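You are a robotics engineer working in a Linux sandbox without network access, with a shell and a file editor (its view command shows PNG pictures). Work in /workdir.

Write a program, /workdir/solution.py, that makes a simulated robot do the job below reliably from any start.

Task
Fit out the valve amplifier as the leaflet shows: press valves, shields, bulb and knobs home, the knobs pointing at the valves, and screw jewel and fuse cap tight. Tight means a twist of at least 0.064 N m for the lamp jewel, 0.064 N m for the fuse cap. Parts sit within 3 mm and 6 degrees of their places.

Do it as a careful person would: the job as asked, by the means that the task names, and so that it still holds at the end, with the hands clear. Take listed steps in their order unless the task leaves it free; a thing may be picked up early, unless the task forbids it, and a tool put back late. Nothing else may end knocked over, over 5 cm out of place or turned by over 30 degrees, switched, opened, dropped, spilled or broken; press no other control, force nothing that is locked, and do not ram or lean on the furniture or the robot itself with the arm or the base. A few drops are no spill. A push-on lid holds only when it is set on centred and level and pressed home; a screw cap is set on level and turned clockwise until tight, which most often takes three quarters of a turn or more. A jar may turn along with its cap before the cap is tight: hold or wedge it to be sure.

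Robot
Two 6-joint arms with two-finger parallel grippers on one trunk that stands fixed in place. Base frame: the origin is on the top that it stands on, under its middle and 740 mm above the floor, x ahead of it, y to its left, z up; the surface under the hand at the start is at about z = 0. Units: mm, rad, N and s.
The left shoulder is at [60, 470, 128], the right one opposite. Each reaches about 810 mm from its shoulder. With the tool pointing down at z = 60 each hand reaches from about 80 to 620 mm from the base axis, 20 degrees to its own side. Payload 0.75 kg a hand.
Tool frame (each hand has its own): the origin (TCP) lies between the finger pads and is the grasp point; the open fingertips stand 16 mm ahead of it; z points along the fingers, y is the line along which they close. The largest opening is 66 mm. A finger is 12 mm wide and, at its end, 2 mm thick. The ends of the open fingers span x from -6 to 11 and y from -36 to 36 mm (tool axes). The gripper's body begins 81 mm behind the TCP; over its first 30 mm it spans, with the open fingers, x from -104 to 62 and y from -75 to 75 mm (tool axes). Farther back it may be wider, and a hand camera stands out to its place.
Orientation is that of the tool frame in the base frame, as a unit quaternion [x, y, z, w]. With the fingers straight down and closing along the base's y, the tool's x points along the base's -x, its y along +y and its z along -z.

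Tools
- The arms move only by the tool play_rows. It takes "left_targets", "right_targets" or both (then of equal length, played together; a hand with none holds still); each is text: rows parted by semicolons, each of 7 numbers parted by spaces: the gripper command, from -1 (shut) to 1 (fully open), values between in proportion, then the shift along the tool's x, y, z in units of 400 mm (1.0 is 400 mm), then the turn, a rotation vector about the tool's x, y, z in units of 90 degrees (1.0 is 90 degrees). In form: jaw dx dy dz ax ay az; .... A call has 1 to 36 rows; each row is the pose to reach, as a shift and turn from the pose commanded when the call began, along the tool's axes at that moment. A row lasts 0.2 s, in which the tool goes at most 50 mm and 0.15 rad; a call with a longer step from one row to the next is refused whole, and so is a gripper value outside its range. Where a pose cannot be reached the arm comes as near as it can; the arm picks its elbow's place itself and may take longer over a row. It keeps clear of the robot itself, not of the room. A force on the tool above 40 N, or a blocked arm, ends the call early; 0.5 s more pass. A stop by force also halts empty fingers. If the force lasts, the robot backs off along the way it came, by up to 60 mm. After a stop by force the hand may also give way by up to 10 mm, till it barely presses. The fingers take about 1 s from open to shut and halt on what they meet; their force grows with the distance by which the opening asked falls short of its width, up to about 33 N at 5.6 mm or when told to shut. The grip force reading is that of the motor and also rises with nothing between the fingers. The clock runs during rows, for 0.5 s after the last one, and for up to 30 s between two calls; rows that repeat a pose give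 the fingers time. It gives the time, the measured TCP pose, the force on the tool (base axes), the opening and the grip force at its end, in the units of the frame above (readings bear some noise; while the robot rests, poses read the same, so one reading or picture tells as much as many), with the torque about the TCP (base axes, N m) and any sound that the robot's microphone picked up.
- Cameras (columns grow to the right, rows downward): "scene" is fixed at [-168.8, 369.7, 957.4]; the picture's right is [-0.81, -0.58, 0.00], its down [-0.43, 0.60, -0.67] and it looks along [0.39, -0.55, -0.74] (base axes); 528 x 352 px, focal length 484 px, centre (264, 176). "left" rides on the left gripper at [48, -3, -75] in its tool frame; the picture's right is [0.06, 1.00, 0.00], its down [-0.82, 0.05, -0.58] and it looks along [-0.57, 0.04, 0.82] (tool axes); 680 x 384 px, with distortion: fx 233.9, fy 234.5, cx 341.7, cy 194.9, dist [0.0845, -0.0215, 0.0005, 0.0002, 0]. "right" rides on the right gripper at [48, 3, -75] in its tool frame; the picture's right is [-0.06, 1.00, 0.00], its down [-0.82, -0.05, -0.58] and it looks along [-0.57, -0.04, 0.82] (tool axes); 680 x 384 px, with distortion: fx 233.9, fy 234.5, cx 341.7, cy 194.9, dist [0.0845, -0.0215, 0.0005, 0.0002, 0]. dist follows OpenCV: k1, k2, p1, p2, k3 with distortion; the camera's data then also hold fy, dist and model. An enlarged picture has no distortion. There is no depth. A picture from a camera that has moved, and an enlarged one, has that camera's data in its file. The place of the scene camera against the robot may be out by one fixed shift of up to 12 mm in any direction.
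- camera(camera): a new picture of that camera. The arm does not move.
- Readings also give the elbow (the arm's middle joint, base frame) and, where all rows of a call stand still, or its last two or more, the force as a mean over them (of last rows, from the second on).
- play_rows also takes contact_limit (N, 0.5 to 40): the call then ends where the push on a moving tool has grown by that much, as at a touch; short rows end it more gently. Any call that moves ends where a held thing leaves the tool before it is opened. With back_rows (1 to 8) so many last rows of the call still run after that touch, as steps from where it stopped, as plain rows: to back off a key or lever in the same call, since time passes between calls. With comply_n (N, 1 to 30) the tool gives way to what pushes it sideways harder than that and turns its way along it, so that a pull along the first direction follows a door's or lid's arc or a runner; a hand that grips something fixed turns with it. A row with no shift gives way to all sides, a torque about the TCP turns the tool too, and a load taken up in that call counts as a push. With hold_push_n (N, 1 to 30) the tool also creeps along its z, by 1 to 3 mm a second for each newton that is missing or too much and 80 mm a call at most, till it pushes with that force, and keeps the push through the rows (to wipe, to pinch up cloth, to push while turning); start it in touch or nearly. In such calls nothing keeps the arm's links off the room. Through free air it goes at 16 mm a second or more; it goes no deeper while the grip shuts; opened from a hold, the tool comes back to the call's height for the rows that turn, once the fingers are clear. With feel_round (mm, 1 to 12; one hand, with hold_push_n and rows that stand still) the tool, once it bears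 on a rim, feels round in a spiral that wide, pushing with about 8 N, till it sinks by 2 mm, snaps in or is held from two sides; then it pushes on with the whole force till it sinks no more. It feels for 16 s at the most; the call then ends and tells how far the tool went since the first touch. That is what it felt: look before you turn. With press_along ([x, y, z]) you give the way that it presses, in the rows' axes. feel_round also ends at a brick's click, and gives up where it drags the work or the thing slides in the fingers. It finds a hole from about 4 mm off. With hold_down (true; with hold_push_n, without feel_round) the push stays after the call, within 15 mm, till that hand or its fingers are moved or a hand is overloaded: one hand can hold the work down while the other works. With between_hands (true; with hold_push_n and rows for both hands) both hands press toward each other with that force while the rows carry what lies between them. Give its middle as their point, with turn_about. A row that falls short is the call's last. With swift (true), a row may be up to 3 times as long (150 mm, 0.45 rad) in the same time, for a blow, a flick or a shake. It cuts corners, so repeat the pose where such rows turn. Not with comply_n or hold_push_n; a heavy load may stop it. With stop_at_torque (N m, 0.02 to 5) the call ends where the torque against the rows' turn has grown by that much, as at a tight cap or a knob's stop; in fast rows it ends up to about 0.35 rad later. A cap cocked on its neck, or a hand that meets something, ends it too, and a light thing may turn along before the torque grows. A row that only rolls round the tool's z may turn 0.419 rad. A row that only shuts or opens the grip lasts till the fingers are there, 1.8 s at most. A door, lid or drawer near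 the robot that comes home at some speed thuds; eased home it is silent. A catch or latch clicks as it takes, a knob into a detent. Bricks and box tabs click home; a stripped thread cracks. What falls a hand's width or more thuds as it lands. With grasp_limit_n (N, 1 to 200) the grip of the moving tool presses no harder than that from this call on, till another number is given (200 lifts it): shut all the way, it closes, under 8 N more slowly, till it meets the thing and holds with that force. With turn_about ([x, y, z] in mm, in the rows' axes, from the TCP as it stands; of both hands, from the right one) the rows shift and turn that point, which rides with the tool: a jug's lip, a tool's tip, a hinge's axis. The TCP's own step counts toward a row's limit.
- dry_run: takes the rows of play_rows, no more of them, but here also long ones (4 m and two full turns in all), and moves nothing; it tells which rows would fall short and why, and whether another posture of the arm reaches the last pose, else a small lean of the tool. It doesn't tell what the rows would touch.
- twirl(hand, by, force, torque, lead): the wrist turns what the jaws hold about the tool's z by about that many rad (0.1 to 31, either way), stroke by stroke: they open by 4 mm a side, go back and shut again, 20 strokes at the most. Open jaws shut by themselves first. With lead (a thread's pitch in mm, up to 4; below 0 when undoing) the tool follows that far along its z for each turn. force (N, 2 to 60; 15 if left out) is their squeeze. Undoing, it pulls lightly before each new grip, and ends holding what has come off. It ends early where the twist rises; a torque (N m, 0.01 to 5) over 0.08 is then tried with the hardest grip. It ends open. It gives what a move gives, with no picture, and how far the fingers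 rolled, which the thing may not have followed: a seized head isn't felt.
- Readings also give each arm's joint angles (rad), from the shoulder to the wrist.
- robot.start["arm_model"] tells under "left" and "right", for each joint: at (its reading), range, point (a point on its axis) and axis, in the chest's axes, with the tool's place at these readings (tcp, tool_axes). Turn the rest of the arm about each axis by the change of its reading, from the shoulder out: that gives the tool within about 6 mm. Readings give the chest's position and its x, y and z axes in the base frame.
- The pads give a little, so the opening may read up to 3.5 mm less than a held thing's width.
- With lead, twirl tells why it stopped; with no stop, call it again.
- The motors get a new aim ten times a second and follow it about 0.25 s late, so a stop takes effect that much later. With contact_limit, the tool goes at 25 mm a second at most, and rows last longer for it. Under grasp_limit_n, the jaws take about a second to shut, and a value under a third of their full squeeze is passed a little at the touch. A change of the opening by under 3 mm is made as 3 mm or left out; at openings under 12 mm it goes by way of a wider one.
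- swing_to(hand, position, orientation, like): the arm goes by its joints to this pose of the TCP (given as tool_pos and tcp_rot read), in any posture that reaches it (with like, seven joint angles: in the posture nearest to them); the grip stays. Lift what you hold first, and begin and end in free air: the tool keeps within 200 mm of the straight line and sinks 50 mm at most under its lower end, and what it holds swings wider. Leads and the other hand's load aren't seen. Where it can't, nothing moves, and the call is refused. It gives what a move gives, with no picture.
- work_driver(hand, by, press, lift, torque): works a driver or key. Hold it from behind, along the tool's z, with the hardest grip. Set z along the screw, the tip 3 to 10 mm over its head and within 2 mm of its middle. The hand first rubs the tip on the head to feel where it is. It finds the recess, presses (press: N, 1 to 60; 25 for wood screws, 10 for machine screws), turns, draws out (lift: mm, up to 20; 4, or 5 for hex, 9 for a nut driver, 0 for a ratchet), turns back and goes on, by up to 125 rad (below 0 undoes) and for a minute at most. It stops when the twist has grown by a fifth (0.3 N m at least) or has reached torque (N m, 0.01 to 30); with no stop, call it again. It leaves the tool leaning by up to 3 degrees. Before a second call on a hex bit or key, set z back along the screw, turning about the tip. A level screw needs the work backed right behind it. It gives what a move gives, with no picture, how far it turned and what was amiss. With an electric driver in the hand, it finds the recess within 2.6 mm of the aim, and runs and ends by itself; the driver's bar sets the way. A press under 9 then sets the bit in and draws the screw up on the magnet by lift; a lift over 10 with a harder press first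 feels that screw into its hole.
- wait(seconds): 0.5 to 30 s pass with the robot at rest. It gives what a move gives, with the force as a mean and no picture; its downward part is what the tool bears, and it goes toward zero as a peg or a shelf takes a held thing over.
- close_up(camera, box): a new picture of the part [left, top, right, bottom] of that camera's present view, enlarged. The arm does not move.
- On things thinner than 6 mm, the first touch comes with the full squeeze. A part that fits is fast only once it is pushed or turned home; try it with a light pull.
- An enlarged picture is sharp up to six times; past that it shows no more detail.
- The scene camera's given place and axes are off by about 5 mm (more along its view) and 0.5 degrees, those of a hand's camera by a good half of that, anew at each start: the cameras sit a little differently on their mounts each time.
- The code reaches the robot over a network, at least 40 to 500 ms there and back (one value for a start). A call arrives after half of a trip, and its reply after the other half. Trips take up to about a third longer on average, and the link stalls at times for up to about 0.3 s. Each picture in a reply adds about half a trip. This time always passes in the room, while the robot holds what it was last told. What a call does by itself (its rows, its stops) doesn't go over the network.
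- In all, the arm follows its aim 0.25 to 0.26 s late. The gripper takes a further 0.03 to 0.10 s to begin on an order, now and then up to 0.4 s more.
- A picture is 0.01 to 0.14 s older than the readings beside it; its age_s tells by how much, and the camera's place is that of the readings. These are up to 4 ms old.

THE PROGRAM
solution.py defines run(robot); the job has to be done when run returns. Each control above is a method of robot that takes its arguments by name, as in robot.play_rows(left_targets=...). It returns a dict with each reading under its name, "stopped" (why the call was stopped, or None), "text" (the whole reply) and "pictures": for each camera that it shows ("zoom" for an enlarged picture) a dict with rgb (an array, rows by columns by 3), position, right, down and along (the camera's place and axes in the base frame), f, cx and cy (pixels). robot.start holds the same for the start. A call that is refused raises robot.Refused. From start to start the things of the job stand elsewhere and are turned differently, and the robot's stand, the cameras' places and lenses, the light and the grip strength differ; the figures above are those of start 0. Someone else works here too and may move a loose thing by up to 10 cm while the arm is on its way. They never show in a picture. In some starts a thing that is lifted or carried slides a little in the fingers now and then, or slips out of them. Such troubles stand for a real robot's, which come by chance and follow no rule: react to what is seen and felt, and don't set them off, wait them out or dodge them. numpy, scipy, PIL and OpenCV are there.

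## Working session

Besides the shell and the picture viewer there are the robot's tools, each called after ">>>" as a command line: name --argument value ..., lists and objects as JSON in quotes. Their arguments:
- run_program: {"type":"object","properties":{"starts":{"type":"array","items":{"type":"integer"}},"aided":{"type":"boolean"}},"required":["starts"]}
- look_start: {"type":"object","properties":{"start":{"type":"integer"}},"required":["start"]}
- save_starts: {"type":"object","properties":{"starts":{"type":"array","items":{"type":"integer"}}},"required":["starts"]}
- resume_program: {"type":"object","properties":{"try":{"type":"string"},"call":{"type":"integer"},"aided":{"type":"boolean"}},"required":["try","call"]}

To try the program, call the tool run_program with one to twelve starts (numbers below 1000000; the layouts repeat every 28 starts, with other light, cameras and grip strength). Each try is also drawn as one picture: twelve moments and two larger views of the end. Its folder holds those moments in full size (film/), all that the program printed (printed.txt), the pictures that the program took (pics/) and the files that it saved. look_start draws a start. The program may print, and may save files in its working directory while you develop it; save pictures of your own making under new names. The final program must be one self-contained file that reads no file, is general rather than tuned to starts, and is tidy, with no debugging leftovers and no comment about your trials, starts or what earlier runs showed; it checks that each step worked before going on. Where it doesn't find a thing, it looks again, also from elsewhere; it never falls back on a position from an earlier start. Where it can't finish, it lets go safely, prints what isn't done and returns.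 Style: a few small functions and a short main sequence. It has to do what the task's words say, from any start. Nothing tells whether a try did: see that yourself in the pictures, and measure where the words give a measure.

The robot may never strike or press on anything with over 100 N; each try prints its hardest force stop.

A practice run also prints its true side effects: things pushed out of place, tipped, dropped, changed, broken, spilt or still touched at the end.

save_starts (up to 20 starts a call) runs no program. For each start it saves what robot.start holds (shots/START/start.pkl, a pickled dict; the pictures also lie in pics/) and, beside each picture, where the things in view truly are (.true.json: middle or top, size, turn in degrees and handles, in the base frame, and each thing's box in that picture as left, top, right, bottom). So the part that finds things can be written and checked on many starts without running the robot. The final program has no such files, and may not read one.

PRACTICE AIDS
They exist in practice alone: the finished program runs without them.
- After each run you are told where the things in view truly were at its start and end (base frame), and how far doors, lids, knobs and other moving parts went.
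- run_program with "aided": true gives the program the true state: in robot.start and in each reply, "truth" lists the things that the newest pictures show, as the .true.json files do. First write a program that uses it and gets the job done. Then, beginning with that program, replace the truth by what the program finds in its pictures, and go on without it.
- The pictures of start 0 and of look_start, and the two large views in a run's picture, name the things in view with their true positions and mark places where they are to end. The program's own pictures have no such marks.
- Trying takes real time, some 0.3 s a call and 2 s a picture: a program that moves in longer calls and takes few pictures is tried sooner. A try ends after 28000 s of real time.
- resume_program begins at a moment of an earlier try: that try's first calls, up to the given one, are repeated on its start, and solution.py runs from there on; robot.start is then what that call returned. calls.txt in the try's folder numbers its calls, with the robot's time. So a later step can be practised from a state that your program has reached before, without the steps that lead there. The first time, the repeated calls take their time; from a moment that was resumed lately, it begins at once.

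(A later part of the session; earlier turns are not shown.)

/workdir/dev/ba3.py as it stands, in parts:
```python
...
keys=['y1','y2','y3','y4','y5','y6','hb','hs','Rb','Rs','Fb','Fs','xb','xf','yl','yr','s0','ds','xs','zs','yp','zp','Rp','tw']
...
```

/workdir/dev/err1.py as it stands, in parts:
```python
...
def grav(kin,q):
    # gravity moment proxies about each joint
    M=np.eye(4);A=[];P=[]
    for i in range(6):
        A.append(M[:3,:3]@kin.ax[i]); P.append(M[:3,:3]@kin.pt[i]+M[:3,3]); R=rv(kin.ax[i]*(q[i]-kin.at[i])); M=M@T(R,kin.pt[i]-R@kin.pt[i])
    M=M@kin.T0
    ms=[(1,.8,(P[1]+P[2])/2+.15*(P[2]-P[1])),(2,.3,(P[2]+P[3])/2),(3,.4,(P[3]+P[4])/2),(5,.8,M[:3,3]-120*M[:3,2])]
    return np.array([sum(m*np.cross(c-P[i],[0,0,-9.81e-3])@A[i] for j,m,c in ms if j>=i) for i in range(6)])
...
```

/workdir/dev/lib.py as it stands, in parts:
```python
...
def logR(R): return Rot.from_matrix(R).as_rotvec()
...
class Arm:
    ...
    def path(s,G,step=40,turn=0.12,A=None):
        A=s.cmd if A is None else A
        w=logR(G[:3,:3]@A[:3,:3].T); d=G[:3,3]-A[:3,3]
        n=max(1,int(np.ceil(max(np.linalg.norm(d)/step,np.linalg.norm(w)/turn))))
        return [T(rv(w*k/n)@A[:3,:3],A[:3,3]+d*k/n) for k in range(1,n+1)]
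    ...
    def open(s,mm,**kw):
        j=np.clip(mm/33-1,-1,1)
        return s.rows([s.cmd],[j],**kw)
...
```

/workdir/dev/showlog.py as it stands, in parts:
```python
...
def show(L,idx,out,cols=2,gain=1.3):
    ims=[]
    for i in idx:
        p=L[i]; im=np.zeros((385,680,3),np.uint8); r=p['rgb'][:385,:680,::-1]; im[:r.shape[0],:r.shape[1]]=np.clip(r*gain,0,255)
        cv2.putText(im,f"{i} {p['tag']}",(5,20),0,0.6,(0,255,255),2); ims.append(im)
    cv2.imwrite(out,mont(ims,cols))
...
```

```bash
cd /workdir; cat dev/per.py; cat solution.py; cat dev/showlog.py dev/montage.py; cat dev/err1.py
```

```text
from vis import *
H=46.0
G=dict(y1=126,y2=80,y3=34,y4=-18,y5=-70,y6=-124,hb=15.6,hs=9.55,Rb=16.0,Rs=10.6,Fb=20.05,Fs=15.6,xb=-29,xf=-78.9,yl=152,yr=-152,xs=-56,s0=128,ds=44,zs=12.6,yp=-91.3,zp=10.7,Rp=9.6,yf=-133.2,zf=17,Rf=8,tk=0.8,tw=0.4,Hh=46,xo=-80,bore=11.5,bors=7.5,ch=1.0)
def chassis_edges(g=G,extra=False):
    F=[]
    def add(xt,w): F.append((xt[0],xt[1],np.tile(w,(len(xt[0]),1))))
    for k in range(6):
        y=g[f'y{k+1}']; big=k>2
        add(circle([0,y,H+(g['hb'] if big else g['hs'])],g['Rb'] if big else g['Rs'],40),LUM)
        add(circle([0,y,H+g['tk']],g['Fb'] if big else g['Fs'],16,np.pi/2,3*np.pi/2),np.array([-1.5,-1.5,3]))
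    c=[[g['xb'],g['yr'],H],[g['xb'],g['yl'],H],[g['xf'],g['yl'],H],[g['xf'],g['yr'],H]]
    for k in range(4): add(line(c[k],c[(k+1)%4],[100,20][k%2]),RED)
    for k in range(5):
        y=g['s0']-k*g['ds']; w=g['tw']
        add(circle([g['xs'],y,H+g['zs']],3,8,-np.pi/2,np.pi/2),np.array([.5,.7,-1]))
        add(line([g['xs']+20,y+w,H],[g['xs']+25,y+w,H],5),-LUM)
        add(line([g['xs']+25,y-w,H],[g['xs']+20,y-w,H],5),-LUM)
    add(circle([g['xs'],g['yp'],H+g['zp']],g['Rp'],24),LUM)
    return [np.concatenate(x) for x in zip(*F)]
CH=chassis_edges()
def fit(p,model,sigma,reaches,v=None,minstep=8,mask=None):
    """model(v)->X,Tn,W in camera frame"""
    I=np.eye(4); sigma=np.array(sigma,float); v=np.zeros(len(sigma)) if v is None else np.array(v,float)
    z=p['f']/234
    for reach in reaches:
        X,Tn,W=model(v); q,n,ok,b=find_edges(p,I,X,Tn,W,reach*z,minstep)
        if mask is not None: ok&=mask(q)
        q,n=q[ok],n[ok]
        res=lambda v:((proj(p,I,model(v)[0][ok])-q)*n).sum(1)
        r=res(v); J=np.array([(res(v+1e-3*sigma*e)-r)/1e-3 for e in np.eye(len(v))]).T
        d=np.zeros(len(v)); sc=max(reach*z/3,0.4)
        for it in range(6):
            e=r+J@d; w=1/(1+(e/(sc*(1.5 if it<2 else 1)))**2)**2/(4*sc*sc)
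            A=J.T@(w[:,None]*J)+np.eye(len(v)); d=-np.linalg.solve(A,J.T@(w*r)+v/sigma)
        v=v+d*sigma
    good=np.zeros(len(ok),bool); good[ok]=np.abs(r+J@d)<max(0.7,.35*z)
    return v,good,np.linalg.inv(A)*np.outer(sigma,sigma)
def xf(M,E): return E[0]@M[:3,:3].T+M[:3,3],E[1]@M[:3,:3].T,E[2]
def fit_cam(p,C,E,ang=3,mm=8,reaches=(10,7,5,3,2,1.5,1.2),pivot=(0,0,100)):
    """C: camera in object frame"""
    Pv=T(None,pivot); Pi=inv(Pv); O=inv(C)
    pose=lambda v:Pv@se(v)@Pi@O
    v,good,cov=fit(p,lambda v:xf(pose(v),E),[np.radians(ang)]*3+[mm]*3,reaches)
    return inv(pose(v)),good,cov
def plan_view(p,C,z,s=2.0,x0=60,x1=700,y0=-700,y1=260):
    X,Y=np.meshgrid(np.arange(x0,x1,s),np.arange(y0,y1,s),indexing='ij')
    P=np.c_[X.ravel(),Y.ravel(),np.full(X.size,z)]
    uv=proj(p,C,P).astype(np.float32).reshape(*X.shape,2)
    return cv2.remap(p['rgb'],uv[...,0],uv[...,1],cv2.INTER_LINEAR).astype(np.float32),X,Y
def find_rect(m,X,Y,size,yaws,rim=14):
    s=X[1,0]-X[0,0]; best=(-9,)
    k=int(np.hypot(*size)/2+rim)//int(s)+1; u,w=np.meshgrid(np.arange(-k,k+1)*s,np.arange(-k,k+1)*s,indexing='ij')
    for yaw in yaws:
        c,sn=np.cos(yaw),np.sin(yaw); d=np.maximum(np.abs(c*u+sn*w)-size[0]/2,np.abs(c*w-sn*u)-size[1]/2)
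        a=(d<0).astype(np.float32); b=((d>0)&(d<rim)).astype(np.float32)
        sc=cv2.filter2D(m.astype(np.float32),-1,a/a.sum()-b/b.sum(),borderType=cv2.BORDER_CONSTANT)
        i=np.unravel_index(sc.argmax(),sc.shape)
        if sc[i]>best[0]: best=(sc[i],T(rv([0,0,yaw]),[X[i],Y[i],0]))
    return best
def find_chassis(p,C):
    im,X,Y=plan_view(p,C,H); r,g,b=im.transpose(2,0,1)
    red=(r>1.45*g+3)&(g<1.3*b+3)
    sc,W=find_rect(red,X,Y,(50,304),np.radians(np.arange(-40,41,2)))
    return sc,W@T(None,[54,0,0])
FING=np.array([[18.2,23.77,-33.71],[7.79,2.94,16],[7.79,-.08,16],[-1.2,-.15,16],[-1.2,-.25,16],[-25.72,6.72,-49.75]])
def finger_edges(o):
    X=[];Tn=[]
    for sg in (1,-1):
        Q=(FING+[0,o/2,0])*[1,sg,1]
        for a,n,(t0,t1) in zip((0,2,4),(24,4,30),((.2,.93),(.15,.8),(.05,.85))):
            x,tn=line(Q[a]+t0*(Q[a+1]-Q[a]),Q[a]+t1*(Q[a+1]-Q[a]),n); X.append(x);Tn.append(tn*sg)
    X=np.concatenate(X); return X,np.concatenate(Tn),np.tile(-LUM,(len(X),1))
def fitn(views,sigma,reaches,v=None,minstep=8):
    """views: list of (pic, model)"""
    I=np.eye(4); sigma=np.array(sigma,float); v=np.zeros(len(sigma)) if v is None else np.array(v,float)
    for reach in reaches:
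        R=[];JJ=[];n_all=0
        for p,model in views:
            z=p['f']/234
            X,Tn,W=model(v); q,n,ok,b=find_edges(p,I,X,Tn,W,min(reach*z,40),minstep); q,n=q[ok],n[ok]; n_all+=len(ok)
            res=lambda v:((proj(p,I,model(v)[0][ok])-q)*n).sum(1)
            r=res(v); R.append(r); JJ.append(np.array([(res(v+1e-3*sigma*e)-r)/1e-3 for e in np.eye(len(v))]).T)
        r=np.concatenate(R);J=np.concatenate(JJ)
        d=np.zeros(len(v)); sc=max(reach/3,0.4)
        for it in range(6):
            e=r+J@d; w=1/(1+(e/(sc*(1.5 if it<2 else 1)))**2)**2/(4*sc*sc)
            A=J.T@(w[:,None]*J)+np.eye(len(v)); d=-np.linalg.solve(A,J.T@(w*r)+v/sigma)
        v=v+d*sigma
    return v,(np.abs(r+J@d)<.7).sum()/n_all,np.linalg.inv(A)*np.outer(sigma,sigma)
def fit_mount(pics):
    M0=inv(pics[0]['pose'])@campose(pics[0])
    mk=lambda v:T(rv(v[:3])@M0[:3,:3],M0[:3,3]+v[3:])
    v,frac,cov=fitn([(p,lambda v,E=finger_edges(p['opening']):xf(inv(mk(v)),E)) for p in pics],[.006]*3+[5]*3,(30,25,20,12,6,3,2,1.2),minstep=15)
    return mk(v),frac,v
import sys; sys.path.insert(0,'/workdir/dev')
from per import *
def run(robot):
    a=Arm(robot); rng=np.random.default_rng(int(robot.start['right_tool_pos'][0]*10))
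    G=T(tool_R(0,0),[330,-240,330])
    r=robot.swing_to(hand='right',position=list(G[:3,3]),orientation=list(Rot.from_matrix(G[:3,:3]).as_quat())); a.take(r); a.cmd=G
    p=a.pic(tag='B'); sc,W=find_chassis(p,campose(p))
    G=T(tool_R(-50,35),[260,-520,300]); a.goto(G); a.pic(tag='wall'); a.open(22); a.pic(tag='wall'); a.open(44); a.pic(tag='wall')
    a.goto(T(tool_R(0,0),[330,-240,250]))
    n=0
    while n<45:
        yaw=rng.uniform(-50,70); pitch=rng.choice([0,0,15,30]); y=rng.uniform(-130,130); z=rng.uniform(150,230)
        if n%9==8: yaw=rng.choice([-100,110]); pitch=0; y*=.4
        back=(z+30)*np.tan(np.radians(pitch))*.9
        pos=W[:3,3]+[-35-back*np.cos(np.radians(yaw)),y-back*np.sin(np.radians(yaw)),z]
        G=T(tool_R(yaw,pitch),pos); q,e=a.kin.ik(G,a.q)
        if e>1 or q[4]<0.4 or pos[0]<150: continue
        a.goto(G); a.pic(tag='p'); n+=1
    out=[]
    for k in range(60):
        if k%20==0:
            G0=T(tool_R([40,0,20][k//20],[30,0,15][k//20]),W[:3,3]+[-50,[100,-100,0][k//20],170]); a.goto(G0); G=G0
        else:
            G=G0@se(np.r_[rng.normal(0,.01,3),rng.normal(0,3,3)]); a.goto(G,hold=k%3)
        a.pic(tag='small') if k%2==0 else None
        out.append((a.cmd.copy(),a.pose.copy(),a.q.copy(),a.force.copy(),a.torque.copy(),k%3))
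    for p in a.log: p.pop('im',None)
    a.save(); pickle.dump(out,open('small.pkl','wb'))
import sys,pickle,cv2,numpy as np
sys.path.insert(0,'/workdir/dev')
from montage import mont
def show(L,idx,out,cols=2,gain=1.3):
    ims=[]
    for i in idx:
        p=L[i]; im=np.zeros((385,680,3),np.uint8); r=p['rgb'][:385,:680,::-1]; im[:r.shape[0],:r.shape[1]]=np.clip(r*gain,0,255)
        cv2.putText(im,f"{i} {p['tag']}",(5,20),0,0.6,(0,255,255),2); ims.append(im)
    cv2.imwrite(out,mont(ims,cols))
if __name__=='__main__':
    L=pickle.load(open(sys.argv[1],'rb')); print(len(L))
    a,b=int(sys.argv[2]),int(sys.argv[3])
    show(L,range(a,min(b,len(L))),sys.argv[4],int(sys.argv[5]) if len(sys.argv)>5 else 2)
import numpy as np
def mont(ims, cols):
    h=max(i.shape[0] for i in ims); w=max(i.shape[1] for i in ims)
    rows=(len(ims)+cols-1)//cols
    M=np.zeros((rows*h,cols*w,3),np.uint8)
    for i,im in enumerate(ims):
        M[i//cols*h:i//cols*h+im.shape[0],i%cols*w:i%cols*w+im.shape[1]]=im
    return M
from per import *
out=pickle.load(open('err0.pkl','rb'))
def grav(kin,q):
    # gravity moment proxies about each joint
    M=np.eye(4);A=[];P=[]
    for i in range(6):
        A.append(M[:3,:3]@kin.ax[i]); P.append(M[:3,:3]@kin.pt[i]+M[:3,3]); R=rv(kin.ax[i]*(q[i]-kin.at[i])); M=M@T(R,kin.pt[i]-R@kin.pt[i])
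    M=M@kin.T0
    ms=[(1,.8,(P[1]+P[2])/2+.15*(P[2]-P[1])),(2,.3,(P[2]+P[3])/2),(3,.4,(P[3]+P[4])/2),(5,.8,M[:3,3]-120*M[:3,2])]
    return np.array([sum(m*np.cross(c-P[i],[0,0,-9.81e-3])@A[i] for j,m,c in ms if j>=i) for i in range(6)])
if __name__=='__main__':
 for s,o in out.items():
    st=pickle.load(open(f'/workdir/shots/{s}/start.pkl','rb')); kin=Kin(st,'right')
    rec=[r for r in o['rec'] if r['n']>170]; M=o['M']
    qs=np.array([kin.ik(r['pose'],r['q'])[0] for r in rec]); qc=np.array([kin.ik(r['cmd'],r['q'])[0] for r in rec]); g=np.array([grav(kin,q) for q in qs])
    print('start',s,'q ik-read',np.round((qs-[r['q'] for r in rec]).mean(0)*1e3,1),np.round((qs-[r['q'] for r in rec]).std(0)*1e3,1))
    lag=qs-qc
    for name,use in (('off',0),('off+grav',1),('+tilt',2),('+lag',3),('+sign g',4)):
        def res(v):
            W=o['W']@se(np.r_[v[24:26]*(use>=2),v[:4]]); Mm=M@se(v[16:22]); R=[]
            for r,q,gi,l in zip(rec,qs,g,lag):
                D=inv(kin.fk(q+v[4:10]+(use>=1)*v[10:16]*gi+(use>=3)*v[26:32]*np.tanh(l/.002)+(use>=4)*v[32:38]*np.tanh(gi/.05)))@W@r['C']@inv(Mm)
                R.append(np.r_[logR(D[:3,:3])*200,D[:3,3]])
            return np.r_[np.ravel(R),v[4:10]/.05*.3,v[10:16]/.02*.3,v[16:19]/.003*.3,v[19:22]/1*.3,v[22:38]/.02*.3]
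        f=least_squares(res,np.zeros(38),loss='soft_l1',x_scale='jac',max_nfev=8); v=f.x; R=f.fun[:6*len(rec)].reshape(-1,6)
        print(' ',name,'rms deg',np.degrees(R[:,:3].std(0)/200),'mm',R[:,3:].std(0))
        if use in(0,1,4): print('     W',v[1:4],np.degrees(v[24:26]),'off',np.degrees(v[4:10]),'g',np.degrees(v[10:16]),'M',np.degrees(v[16:19]),v[19:22],'lag',np.degrees(v[26:32]),'sg',np.degrees(v[32:38]))
```

View /workdir/start0/pics/000_scene.png

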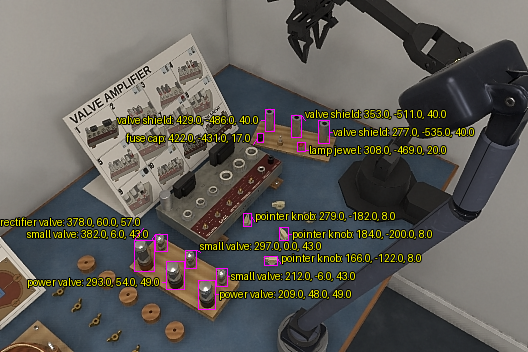

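```bash
cd /workdir; python dev/showlog.py runs/005_start0/log.pkl 0 4 view/a.png 2; python - <<'E'
import pickle
L=pickle.load(open('runs/004_start0/log.pkl','rb'))
for i,p in enumerate(L): print(i,p['tag'],p['pose'][:3,3].round(),p['box'])
E
cat shots/0/pics/*scene*.true.json | head -c 2500; ls shots/0 shots/0/pics runs/004_start0
```

```text
10
0 leaflet [ 331. -261.  252.] None
1 leaflet [ 331. -261.  252.] [250, 60, 430, 162]
2 leaflet [ 331. -261.  252.] [250, 130, 430, 232]
3 leaflet [ 331. -261.  252.] [250, 200, 430, 302]
4 c1 [ 399. -252.  199.] None
5 c1 [ 399. -252.  199.] [170, 0, 510, 192]
6 c2 [ 401. -250.  153.] None
7 c2 [ 401. -250.  153.] [170, 0, 510, 192]
8 c3 [ 398. -194.  128.] None
9 c3 [ 398. -194.  128.] [200, 20, 480, 178]
10 c4 [ 401. -331.  125.] None
11 c4 [ 401. -331.  125.] [200, 20, 480, 178]
12 c5 [ 381. -332.  107.] None
13 c5 [ 381. -332.  107.] [200, 20, 480, 178]
14 c6 [ 379. -194.  108.] None
15 c6 [ 379. -194.  108.] [200, 20, 480, 178]
16 c7 [ 342. -249.  127.] None
17 c7 [ 342. -249.  127.] [200, 20, 480, 178]
18 c8 [ 339. -252.  128.] None
19 c8 [ 339. -252.  128.] [200, 20, 480, 178]
20 k1 [ 290. -194.   79.] None
21 k1 [ 290. -194.   79.] [270, 60, 410, 140]
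22 k2 [ 282. -190.   42.] None
23 k2 [ 282. -190.   42.] [270, 90, 410, 170]
24 k3 [ 280. -193.  157.] None
25 v1 [320. -24. 145.] None
26 v1 [320. -24. 145.] [200, 20, 480, 178]
27 v2 [302. -32. 108.] None
28 v2 [302. -32. 108.] [200, 20, 480, 178]
29 k4 [ 280. -190.  192.] None
30 s1 [ 377. -480.  159.] None
31 s1 [ 377. -480.  159.] [200, 20, 480, 178]
32 s2 [ 343. -460.  113.] None
33 s2 [ 343. -460.  113.] [200, 20, 480, 178]
34  [ 343. -460.  113.] None
35  [ 343. -460.  113.] [240, 20, 400, 160]
{"time_s": 0.0, "things": [{"name": "glass fuse", "centre": [365.0, -450.0, 24.0], "size": [6.0, 6.0, 32.0], "yaw": -72.0, "tilt": 0, "foot_top_z": [8.0, 40.0]}, {"name": "small valve", "centre": [212.0, -6.0, 43.0], "size": [21.0, 20.0, 59.0], "yaw": -86.0, "tilt": 0, "foot_top_z": [13.0, 72.0], "box": [216, 268, 227, 286]}, {"name": "valve shield", "centre": [277.0, -535.0, 40.0], "size": [24.0, 26.0, 63.0], "yaw": -72.0, "tilt": 0, "foot_top_z": [8.0, 71.0], "box": [318, 120, 329, 143]}, {"name": "small valve", "centre": [297.0, 0.0, 43.0], "size": [21.0, 20.0, 59.0], "yaw": -86.0, "tilt": 0, "foot_top_z": [13.0, 72.0], "box": [185, 250, 196, 268]}, {"name": "valve shield", "centre": [353.0, -511.0, 40.0], "size": [24.0, 26.0, 63.0], "yaw": -72.0, "tilt": 0, "foot_top_z": [8.0, 71.0], "box": [291, 115, 301, 137]}, {"name": "small valve", "centre": [382.0, 6.0, 43.0], "size": [21.0, 20.0, 59.0], "yaw": -86.0, "tilt": 0, "foot_top_z": [13.0, 72.0], "box": [155, 234, 167, 251]}, {"name": "valve shield", "centre": [429.0, -486.0, 40.0], "size": [24.0, 26.0, 63.0], "yaw": -72.0, "tilt": 0, "foot_top_z": [8.0, 71.0], "box": [265, 109, 274, 131]}, {"name": "power valve", "centre": [209.0, 48.0, 49.0], "size": [32.0, 31.0, 85.0], "yaw": -86.0, "tilt": 0, "foot_top_z": [6.0, 92.0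], "box": [198, 280, 215, 309]}, {"name": "power valve", "centre": [293.0, 54.0, 49.0], "size": [32.0, 31.0, 85.0], "yaw": -86.0, "tilt": 0, "foot_top_z": [6.0, 92.0], "box": [166, 261, 184, 289]}, {"name": "rectifier valve", "centre": [378.0, 60.0, 57.0], "size": [37.0, 37.0, 101.0], "yaw": -86.0, "tilt": 0, "foot_top_z": [6.0, 107.0], "box": [134, 240, 154, 271]}, {"name": "pilot bulb", "centre": [251.0, -487.0, 21.0], "size": [10.0, 10.0, 26.0], "yaw": -72.0, "tilt": 0, "foot_top_z": [8.0, 35.0]}, {"name": "lamp jewel", "centre": [308.0, -469.0, 20.0], "size": [20.0, 21.0, 24.0], "yaw": -72.0, "tilt": 0, "foot_top_z": [8.0, 32.0], "box": [297, 142, 305, 151]}, {"name": "fuse cap", "centre": [422.0, -431.0, 17.0], "size": [19.0, 19.0, 18.0], "yaw": -72.0, "tilt": 0, "foot_top_z": [8.0, 26.0], "box": [257, 133, 263, 142]}, {"name": "pointer knob", "centre": [166.0, -122.0, 8.0], "size": [19.0, 32.0, 16.0], "yaw": -55.0, "tilt": 0, "foot_top_z": [0.0, 16.0], "box": [264, 256, 277, 265]}, {"name": "pointer knob", "centre": [279.0, -182.0, 8.0], "size": [19.0, 32.0, 16.0], "yaw": -154.0, "tilt": 0, "foot_top_z": [0.0, 16.0], "box": [243, 213, 251, 226]}, {"name": "pointer knob", "centre": runs/004_start0:
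calls.txt
film
film.png
log.pkl
pics
printed.txt
solution.py

shots/0:
pics
start.pkl

shots/0/pics:
000_left.json
000_left.png
000_left.true.json
000_right.json
000_right.png
000_right.true.json
000_scene.json
000_scene.png
000_scene.true.json
```

View /workdir/view/a.png

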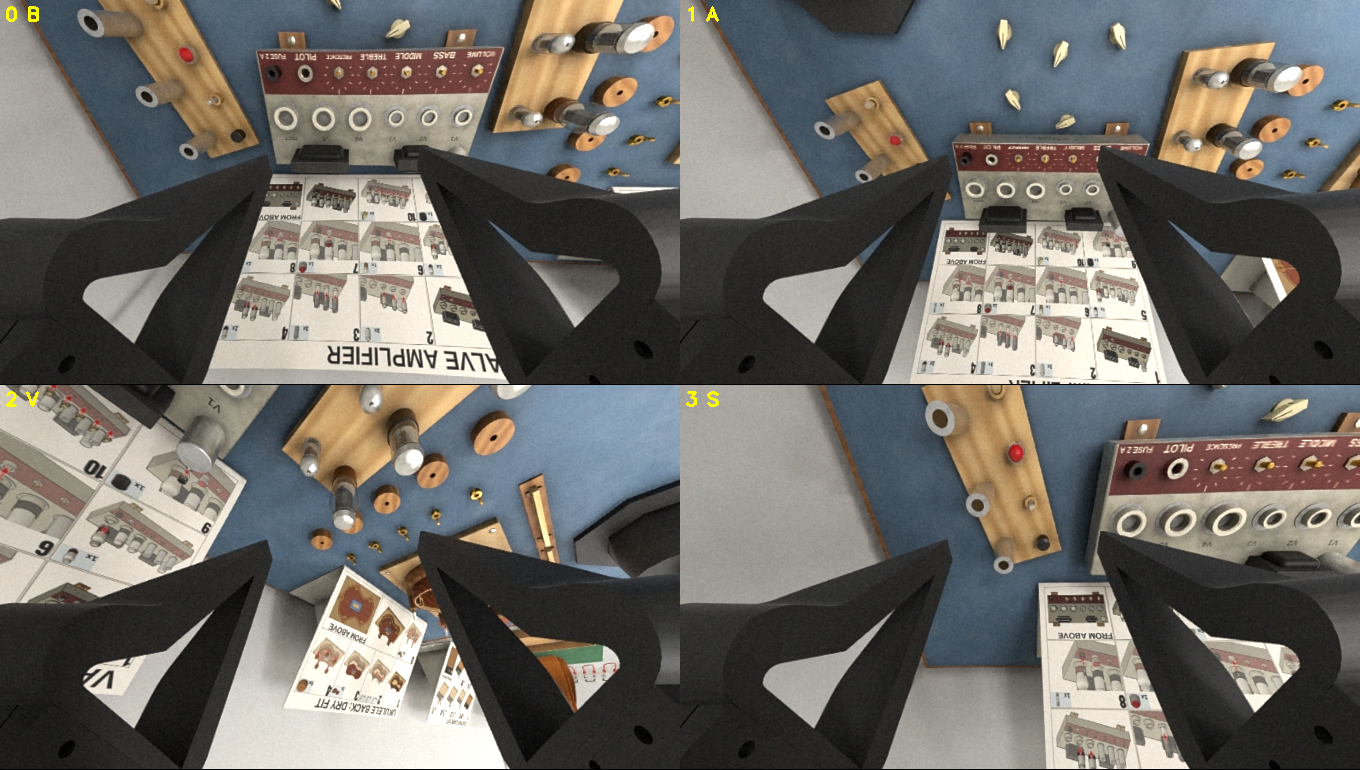

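```bash
cd /workdir; python - <<'E'
import sys; sys.path.insert(0,'dev')
from showlog import *
L=pickle.load(open('runs/004_start0/log.pkl','rb'))
show(L,[12,13,14,15,22,23],'view/a.png',2)
show(L,[27,28,32,33,2,3],'view/b.png',2)
E
```

```text
(no output)
```

View /workdir/view/a.png

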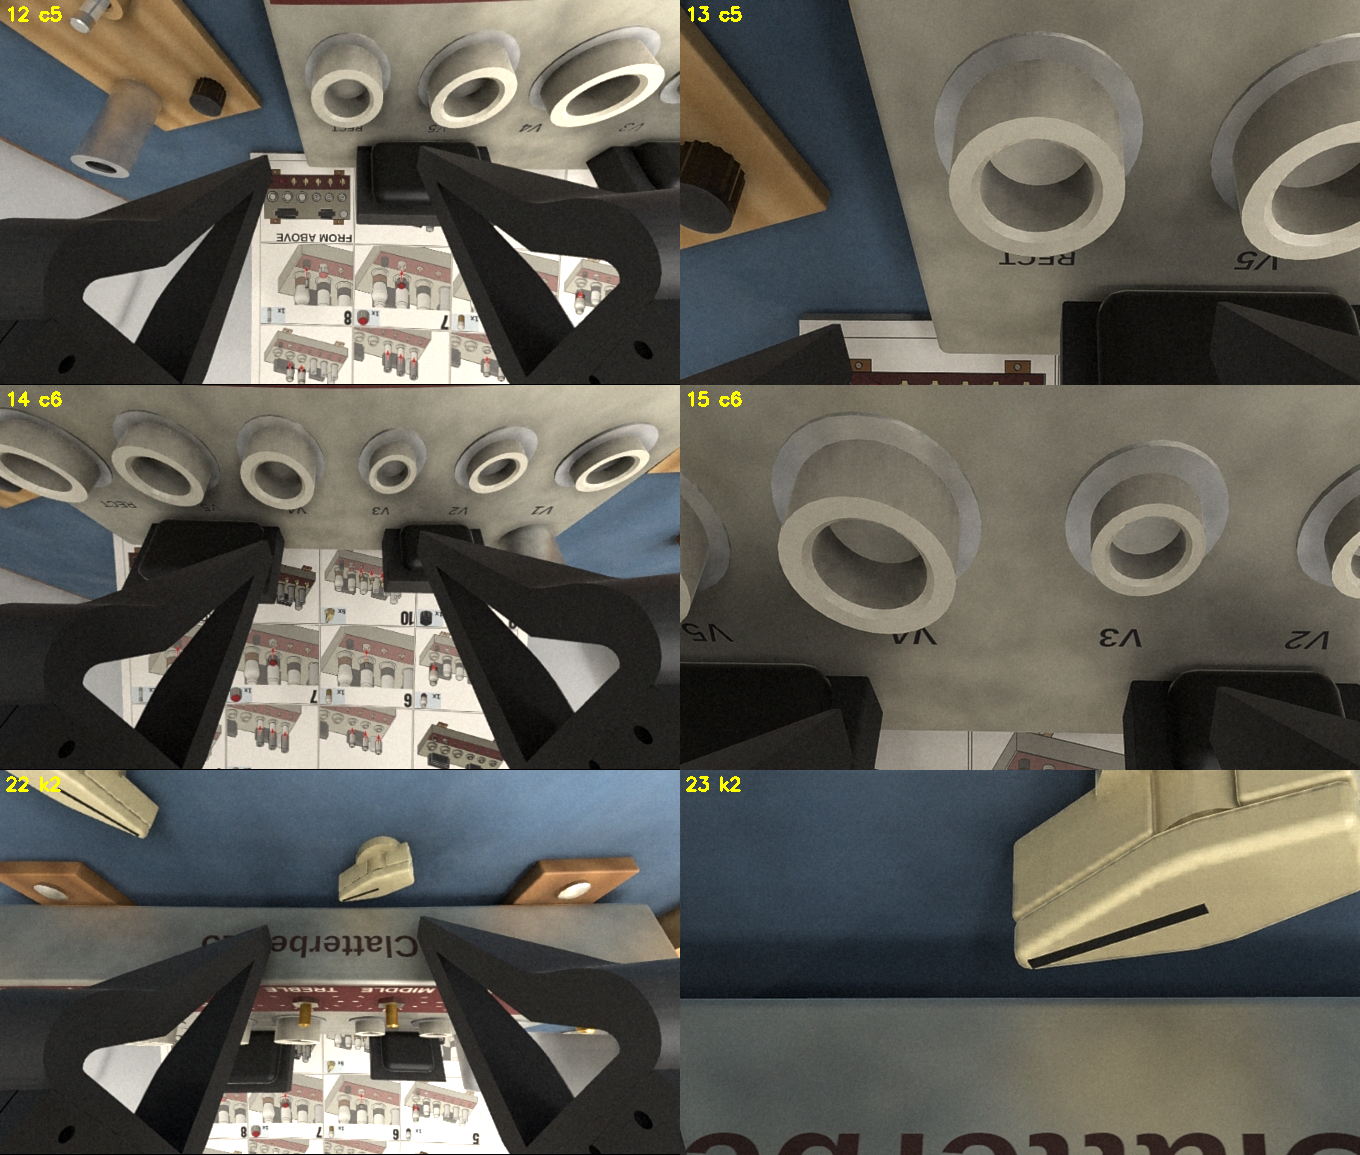

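View /workdir/view/b.png

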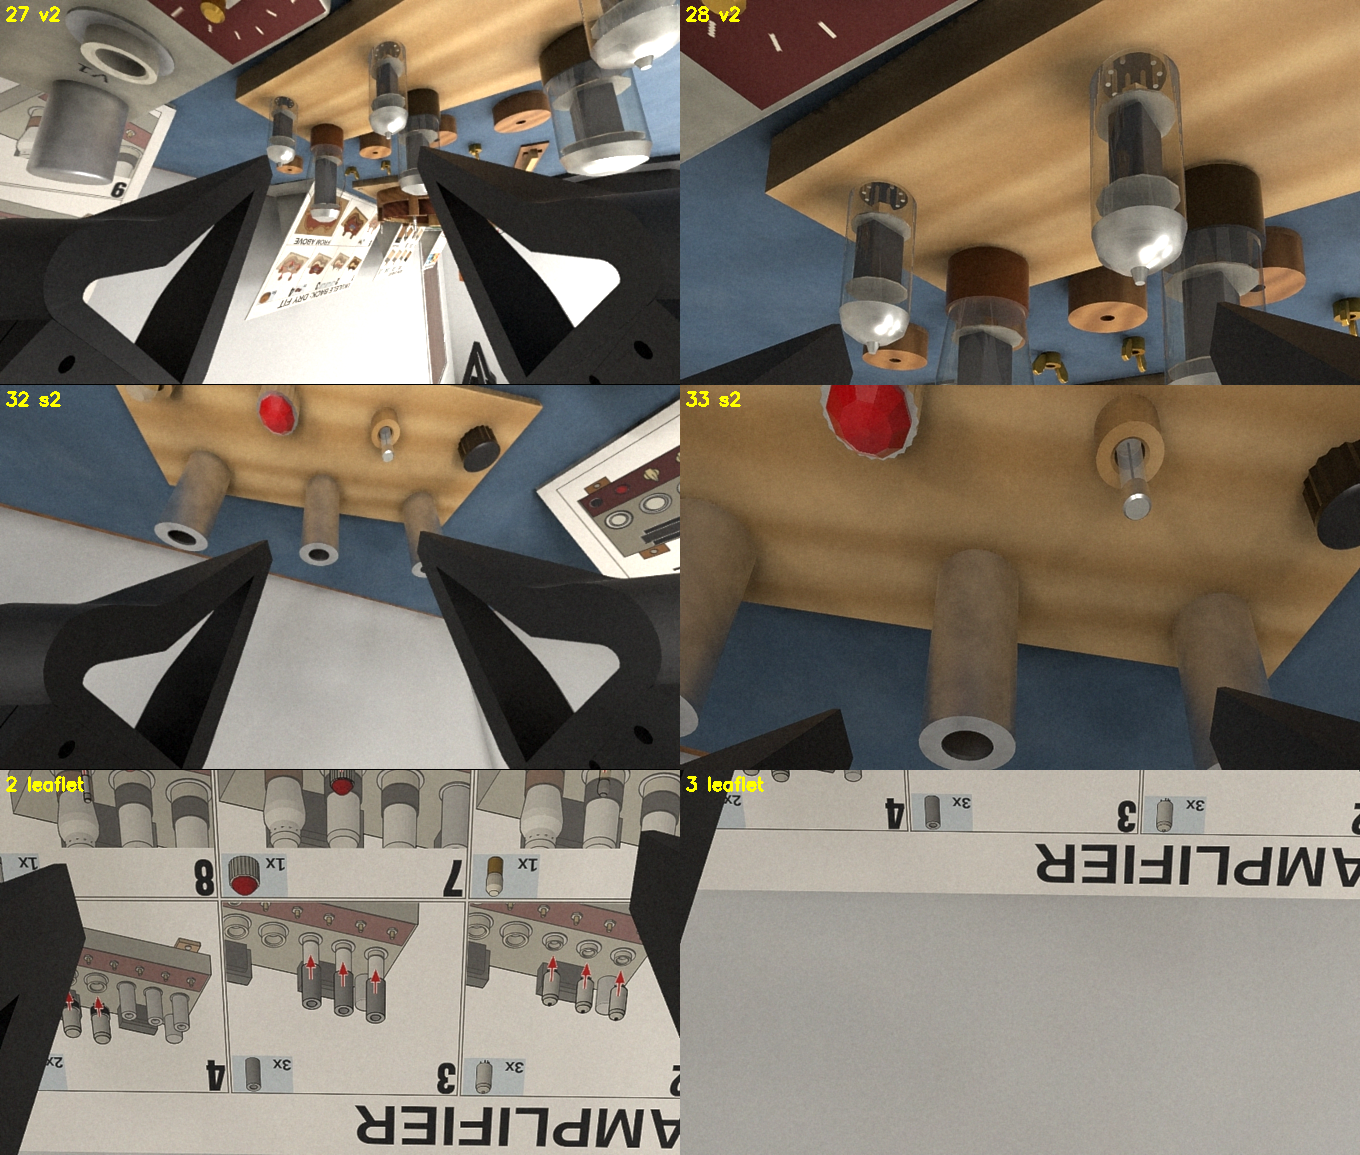

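```bash
cd /workdir/dev; cat > stiff.py <<'E'
from per import *
from err1 import grav
for s in (0,3,4,9):
    st=pickle.load(open(f'/workdir/shots/{s}/start.pkl','rb')); kin=Kin(st,'right')
    D=pickle.load(open(f'/workdir/runs/006_start{s}/small.pkl','rb'))
    L=[];Tq=[];Gv=[]
    for cmd,pose,q,F,Tt,h in D:
        qs=kin.ik(pose,q)[0]; qc=kin.ik(cmd,q)[0]; M,J=kin.fk(qs,True)
        tau=J[:3].T@F/1000+J[3:].T@Tt
        L.append(qs-qc);Tq.append(tau);Gv.append(grav(kin,qs))
    L=np.array(L);Tq=np.array(Tq);Gv=np.array(Gv)
    print('start',s)
    for j in range(6):
        A=np.c_[L[:,j],np.ones(len(L))]
        c=np.linalg.lstsq(A,Tq[:,j],rcond=None)[0]
        print(j,'K,off',c,'res',(A@c-Tq[:,j]).std().round(3),'lag range',L[:,j].min().round(4),L[:,j].max().round(4),'tau',Tq[:,j].min().round(2),Tq[:,j].max().round(2))
print(kin.pt,kin.ax,kin.range,kin.at,kin.T0)
E
python stiff.py
```

```text
start 0
0 K,off [ 8.79 -0.01] res 0.221 lag range -0.0092 0.005 tau -0.43 0.54
1 K,off [-1.82  0.22] res 0.389 lag range -0.002 0.0278 tau -0.82 1.48
2 K,off [145.76  -1.42] res 0.571 lag range -0.0052 0.0227 tau -2.0 1.92
3 K,off [ 8.22 -0.01] res 0.092 lag range -0.0079 0.0127 tau -0.26 0.21
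4 K,off [-34.71  -0.08] res 0.66 lag range -0.0094 0.0129 tau -1.26 1.14
5 K,off [-0.57 -0.  ] res 0.028 lag range -0.0105 0.0086 tau -0.05 0.05
start 3
0 K,off [8.11 0.02] res 0.23 lag range -0.0046 0.0069 tau -0.37 0.85
1 K,off [4.56 0.09] res 0.418 lag range -0.0003 0.0276 tau -0.94 1.17
2 K,off [139.16  -1.38] res 0.517 lag range -0.0061 0.0229 tau -1.9 1.9
3 K,off [1.75 0.01] res 0.097 lag range -0.0101 0.0111 tau -0.21 0.22
4 K,off [-57.18  -0.18] res 0.588 lag range -0.011 0.0119 tau -1.29 0.95
5 K,off [0.29 0.  ] res 0.024 lag range -0.0124 0.0116 tau -0.05 0.06
start 4
0 K,off [16.99 -0.  ] res 0.202 lag range -0.0077 0.0074 tau -0.43 0.48
1 K,off [19.22 -0.1 ] res 0.404 lag range -0.0042 0.0257 tau -0.95 0.91
2 K,off [122.81  -1.08] res 0.652 lag range -0.0048 0.0207 tau -1.8 1.79
3 K,off [-0.56 -0.  ] res 0.09 lag range -0.009 0.0128 tau -0.22 0.23
4 K,off [-25.87  -0.06] res 0.589 lag range -0.0119 0.0136 tau -1.29 0.93
5 K,off [-0.46  0.  ] res 0.027 lag range -0.0163 0.0118 tau -0.05 0.07
start 9
0 K,off [28.01 -0.05] res 0.172 lag range -0.0068 0.0067 tau -0.62 0.38
1 K,off [4.76 0.1 ] res 0.366 lag range -0.0002 0.0285 tau -0.76 1.15
2 K,off [149.25  -0.94] res 0.415 lag range -0.0076 0.0194 tau -1.71 1.88
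3 K,off [ 3.18 -0.  ] res 0.086 lag range -0.0122 0.0093 tau -0.21 0.17
4 K,off [-43.18   0.03] res 0.597 lag range -0.0051 0.0117 tau -1.11 0.92
5 K,off [-0.63  0.  ] res 0.028 lag range -0.0083 0.0122 tau -0.06 0.06
[[  60.  -469.9   79.9]
 [  60.  -469.9  127.9]
 [  17.4 -482.5  430.5]
 [ 208.5 -425.9  447.3]
 [ 304.1 -397.6  455.7]
 [ 302.9 -398.1  351. ]] [[ 0.    0.    1.  ]
 [-0.28  0.96  0.  ]
 [-0.28  0.96  0.  ]
 [ 0.96  0.28  0.08]
 [-0.28  0.96 -0.  ]
 [-0.01 -0.   -1.  ]] [[-3.05  3.05]
 [-1.82  1.22]
 [ 0.03  3.11]
 [-3.05  3.05]
 [-1.83  2.2 ]
 [-3.05  3.05]] [ 0.29 -0.34  1.83 -0.    1.67  0.29] [[  -1.     -0.     -0.01  301.8 ]
 [  -0.      1.     -0.   -398.6 ]
 [   0.01   -0.     -1.    256.  ]
 [   0.      0.      0.      1.  ]]
```

```bash
cd /workdir/dev; cat ba3.py | head -60; python - <<'E'
import pickle
st=pickle.load(open('/workdir/shots/0/start.pkl','rb'))
print(st.keys()); print(st['text'][:1500])
E
head -c 1500 ../runs/006_start0/calls.txt
```

```text
from err2 import *
import per
keys=['y1','y2','y3','y4','y5','y6','hb','hs','Rb','Rs','Fb','Fs','xb','xf','yl','yr','s0','ds','xs','zs','yp','zp','Rp','tw']
g=dict(per.G)
S={}
for s,o in out.items():
    st=pickle.load(open(f'/workdir/shots/{s}/start.pkl','rb')); L=pickle.load(open(f'/workdir/runs/006_start{s}/log.pkl','rb'))
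    L=[L[0]]+L[4:]; k=[i for i,r in enumerate(o['rec']) if r['n']>200 and (r['tag']!='small' or i%4==0)]
    kin=Kin(st,'right')
    S[s]=dict(kin=kin,pics=[L[i] for i in k],C=[o['rec'][i]['C'] for i in k],M=o['M'],W=o['W'],v=np.zeros(16))
    for p in S[s]['pics']: p['g']=grav(kin,p['q']); p['fix']=inv(kin.fk(p['q']))@p['pose']
def pred(d,p,v,u):
    W=d['W']@se(np.r_[0,0,v[0],v[1:4]*100])
    return inv(W)@d['kin'].fk(p['q']+v[4:10]+u[:6]*p['g'])@p['fix']@T(None,u[6:9]*100)@d['M']@se(np.r_[v[10:13],v[13:16]*100])
def dev(A,B): D=inv(A)@B; return np.r_[logR(D[:3,:3]),D[:3,3]]
u=np.zeros(9); ng=len(keys); n=ng+9+16*len(S); I=np.eye(4)
SE=np.array([.001]*3+[.2]*3)
for it,reach in enumerate((2,1.5,1.5,1.2,1.2,1.2)):
    E=chassis_edges(g); dE=[(chassis_edges(dict(g,**{k:g[k]+.01}))[0]-E[0])/.01 for k in keys]
    A=np.zeros((n,n)); b=np.zeros(n); back=[]; devs=[]
    for si,(s,d) in enumerate(S.items()):
        ix=np.r_[np.arange(ng+9),ng+9+16*si+np.arange(16)]
        for i,p in enumerate(d['pics']):
            C=d['C'][i]; q,nn,ok,_=find_edges(p,C,*E,reach); q,nn=q[ok],nn[ok]; X=E[0][ok]
            f=lambda C,X:((proj(p,C,X)-q)*nn).sum(1); r=f(C,X)
            Jp=np.array([(f(C@se(e*1e-5),X)-r)/1e-5 for e in np.eye(6)]).T
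            Jg=np.array([(f(C,X+1e-3*dd[ok])-r)/1e-3 for dd in dE]).T
            w=1/(1+(r/.4)**2)**2/.6**2
            e0=dev(pred(d,p,d['v'],u),C); devs.append(e0)
            Ju=np.array([(dev(pred(d,p,d['v'],u+1e-5*e),C)-e0)/1e-5 for e in np.eye(9)]).T
            Jv=np.array([(dev(pred(d,p,d['v']+1e-5*e,u),C)-e0)/1e-5 for e in np.eye(16)]).T
            Jf=np.block([[Jp,Jg,np.zeros((len(r),25))],[np.eye(6),np.zeros((6,ng)),Ju,Jv]]); rf=np.r_[r,e0]; wf=np.r_[w,1/(SE*(10 if it<2 else 1))**2]
            Hh=Jf.T@(wf[:,None]*Jf); gg=Jf.T@(wf*rf); K=inv(Hh[:6,:6])
            A[np.ix_(ix,ix)]+=Hh[6:,6:]-Hh[6:,:6]@K@Hh[:6,6:]; b[ix]+=gg[6:]-Hh[6:,:6]@K@gg[:6]
            back.append((d,i,ix,K,Hh[:6,6:],gg[:6]))
    x0=np.r_[[g[k]-per.G[k] for k in keys],u,np.concatenate([d['v'] for d in S.values()])]
    sg=np.r_[[.001 if k in('y1','y6') else 1 for k in keys],[1e-6,.005,.005,.03,.03,1e-6],[.05]*3,np.tile([.2,1,1,1,.001,.02,.02,.06,.06,.06,.003,.003,.003,.003,.003,.003],len(S))]
    dx=-np.linalg.solve(A+np.diag(1/sg**2),b+x0/sg**2)
    for k,x in zip(keys,dx): g[k]+=x
    u=u+dx[ng:ng+9]
    for si,d in enumerate(S.values()): d['v']=d['v']+dx[ng+9+16*si:][:16]
    for d,i,ix,K,Hc,gg in back: d['C'][i]=d['C'][i]@se(-K@(gg+Hc@dx[ix]))
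    print(it,'dev',np.degrees(np.std(devs,0)[:3]),np.std(devs,0)[3:],'sag',np.degrees(u[:6]),'tool',u[6:]*100)
print({k:round(float(g[k]),2) for k in keys})
for s,d in S.items(): v=d['v']; print(s,(d['W']@se(np.r_[0,0,v[0],v[1:4]*100]))[:3,3],np.degrees(v[4:10]),np.degrees(v[10:13]),v[13:]*100)
dict_keys(['stopped', 'text', 'time_s', 'left_tool_pos', 'left_tcp_rot', 'left_contact_force', 'left_torque', 'left_opening', 'left_finger_force', 'left_joint angles', 'left_elbow', 'right_tool_pos', 'right_tcp_rot', 'right_contact_force', 'right_torque', 'right_opening', 'right_finger_force', 'right_joint angles', 'right_elbow', 'chest position', 'chest axes', 'pictures', 'arm_model'])
time_s: 0.0
left_tool_pos: [300.6, 470.1, 324.9]
left_tcp_rot: [-0.001, 1.0, 0.001, -0.006]
left_contact_force: [-1.0, 0.3, 0.0]
left_torque: [-0.02, 0.0, -0.01]
left_opening: 66.0
left_finger_force: 0.1
left_joint angles: [0.002, -0.333, 0.0, 1.587, -0.003, 1.901, 0.002]
left_elbow: [17.9, 469.9, 430.8]
right_tool_pos: [299.7, -460.2, 339.1]
right_tcp_rot: [-0.001, 1.0, -0.001, -0.006]
right_contact_force: [0.7, -0.8, 0.2]
right_torque: [-0.02, -0.01, 0.0]
right_opening: 66.0
right_finger_force: 0.1
right_joint angles: [0.042, -0.321, 0.0, 1.525, -0.002, 1.95, 0.04]
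right_elbow: [22.2, -471.9, 432.0]
chest position: [0.0, -0.0, 128.0]
chest axes: [[1.0, 0.0004, 0.0], [-0.0004, 1.0, 0.0], [0.0, 0.0, 1.0]]
1 1.5 s swing_to
2 1.6 s camera
3 5.4 s play_rows
4 5.5 s camera
5 6.9 s play_rows
6 7.0 s camera
7 8.0 s play_rows
8 8.1 s camera
9 10.7 s play_rows
10 12.7 s play_rows
11 12.8 s camera
12 14.6 s play_rows
13 14.7 s camera
14 16.3 s play_rows
15 16.4 s camera
16 18.0 s play_rows
17 18.1 s camera
18 21.1 s play_rows
19 21.2 s camera
20 24.2 s play_rows
21 24.3 s camera
22 26.5 s play_rows
23 26.6 s camera
24 28.4 s play_rows
25 28.5 s camera
26 31.9 s play_rows
27 32.0 s camera
28 36.9 s play_rows
29 36.9 s camera
30 38.4 s play_rows
31 38.5 s camera
32 40.6 s play_rows
33 40.6 s camera
34 41.9 s play_rows
35 42.0 s camera
36 43.0 s play_rows
37 43.1 s camera
38 45.1 s play_rows
39 45.2 s camera
40 47.6 s play_rows
41 47.8 s camera
42 49.4 s play_rows
43 49.5 s camera
44 54.3 s play_rows
45 54.4 s camera
46 57.6 s play_rows
47 57.7 s camera
48 60.8 s play_rows
49 60.8 s camera
50 64.3 s play_rows
51 64.3 s camera
52 68.4 s play_rows
53 68.5 s camera
54 70.8 s play_rows
55 70.8 s camera
56 72.3 s play_rows
57 72.3 s camera
58 74.8 s play_rows
59 74.9 s camera
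60 76.7 s play_rows
61 76.8 s camera
62 82.2 s play_rows
63 82.3 s camera
64 87.7 s play_rows
65 87.8 s camera
66 91.2 s play_rows
67 91.3 s camera
68 94.7 s play_rows
69 94.8 s camera
70 96.6 s play_rows
71 96.7 s camera
72 99.5 s play_rows
73 99.6 s camera
74 102.4 s play_rows
75 102.5 s camera
76 104.5 s play_rows
77 104.6 s camera
78 106.4 s play_rows
79 106.5 s camera
80 109.8 s play_rows
81 109.8 s camera
82 113.7 s
```

```bash
cd /workdir/dev; cat > fr.py <<'E'
from per import *
from err1 import grav
from plot import *
import inspect; print(inspect.signature(scatter))
X=[]
for s in (0,3,4,9):
    st=pickle.load(open(f'/workdir/shots/{s}/start.pkl','rb')); kin=Kin(st,'right')
    L=pickle.load(open(f'/workdir/runs/006_start{s}/log.pkl','rb'))
    L=[p for p in L if p['tag']=='p']
    qs=np.array([kin.ik(p['pose'],p['q'])[0] for p in L]); qc=np.array([kin.ik(p['cmd'],p['q'])[0] for p in L])
    # direction at the end of the path
    for i in range(1,len(L)):
        A,Gm=L[i-1]['cmd'],L[i]['cmd']; w=logR(Gm[:3,:3]@A[:3,:3].T); d=Gm[:3,3]-A[:3,3]
        q9=kin.ik(T(rv(w*.8)@A[:3,:3],A[:3,3]+d*.8),qc[i])[0]
        M,J=kin.fk(qs[i],True)
        X.append(np.r_[s,qs[i]-qc[i],qc[i]-q9,grav(kin,qs[i]),J[2]])
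X=np.array(X); lag=X[:,1:7]*1e3; dr=X[:,7:13]; g=X[:,13:19]; Jz=X[:,19:25]
for j in range(6):
    for sg in (1,-1):
        k=dr[:,j]*sg>0.012
        A=np.c_[np.ones(k.sum()),g[k,j]]; c=np.linalg.lstsq(A,lag[k,j],rcond=None)[0]
        A2=np.c_[np.ones(k.sum()),Jz[k,j]/100]; c2=np.linalg.lstsq(A2,lag[k,j],rcond=None)[0]
        print(j,sg,k.sum(),'mean',lag[k,j].mean().round(1),lag[k,j].std().round(1),'grav',c,(A@c-lag[k,j]).std().round(1),'Jz',c2,(A2@c2-lag[k,j]).std().round(1),'per start',np.array([(lag[k,j]-A@c)[X[k,0]==s].mean() for s in (0,3,4,9)]))
E
python fr.py
```

```text
(series, w=420, h=300, title='', xl=None, yl=None, lines=False)
0 1 66 mean -1.5 2.8 grav [-1.46  0.  ] 2.8 Jz [-1.46  0.  ] 2.8 per start [ 1.4   0.28 -0.43 -0.72]
0 -1 81 mean 2.5 3.2 grav [2.51 0.  ] 3.2 Jz [2.51 0.  ] 3.2 per start [-1.44 -0.17  1.47  0.39]
1 1 94 mean 2.3 3.5 grav [-2.37  0.82] 3.3 Jz [-4.07 -1.58] 3.4 per start [-0.23  0.23 -0.83  0.87]
1 -1 56 mean 20.1 6.2 grav [7.94 3.24] 3.8 Jz [-8.59 -8.78] 4.1 per start [-0.9   0.22  1.4  -0.64]
2 1 67 mean 1.1 3.3 grav [ 4.17 -0.83] 3.3 Jz [1.9  0.24] 3.3 per start [-0.07 -0.92  0.63  0.34]
2 -1 97 mean 18.1 5.1 grav [-25.71  12.18] 5.0 Jz [ 5.94 -4.08] 5.0 per start [ 1.04  0.89  1.07 -3.06]
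3 1 67 mean -2.8 3.4 grav [-2.7  19.35] 2.9 Jz [-2.7  -6.06] 2.9 per start [-0.05 -0.15  0.2  -0.02]
3 -1 39 mean 4.6 3.2 grav [ 0.85 21.21] 2.2 Jz [ 0.85 -6.64] 2.2 per start [-1.15 -0.06  0.87  0.48]
4 1 104 mean -4.8 4.1 grav [ -4.81 -10.15] 4.0 Jz [-4.8   3.17] 4.0 per start [-1.71 -0.26  0.26  1.56]
4 -1 46 mean 2.9 2.7 grav [ 3.32 -5.18] 2.7 Jz [3.32 1.62] 2.7 per start [-0.07  0.87 -0.62 -0.06]
5 1 83 mean -3.6 3.3 grav [   -3.44 -3726.51] 3.3 Jz [  -3.5  2198.53] 3.3 per start [-0.22  0.23 -0.78  0.71]
5 -1 86 mean 4.3 4.4 grav [   4.19 6236.43] 4.4 Jz [    4.21 -5114.54] 4.4 per start [-0.56  1.22 -0.89  0.45]
```

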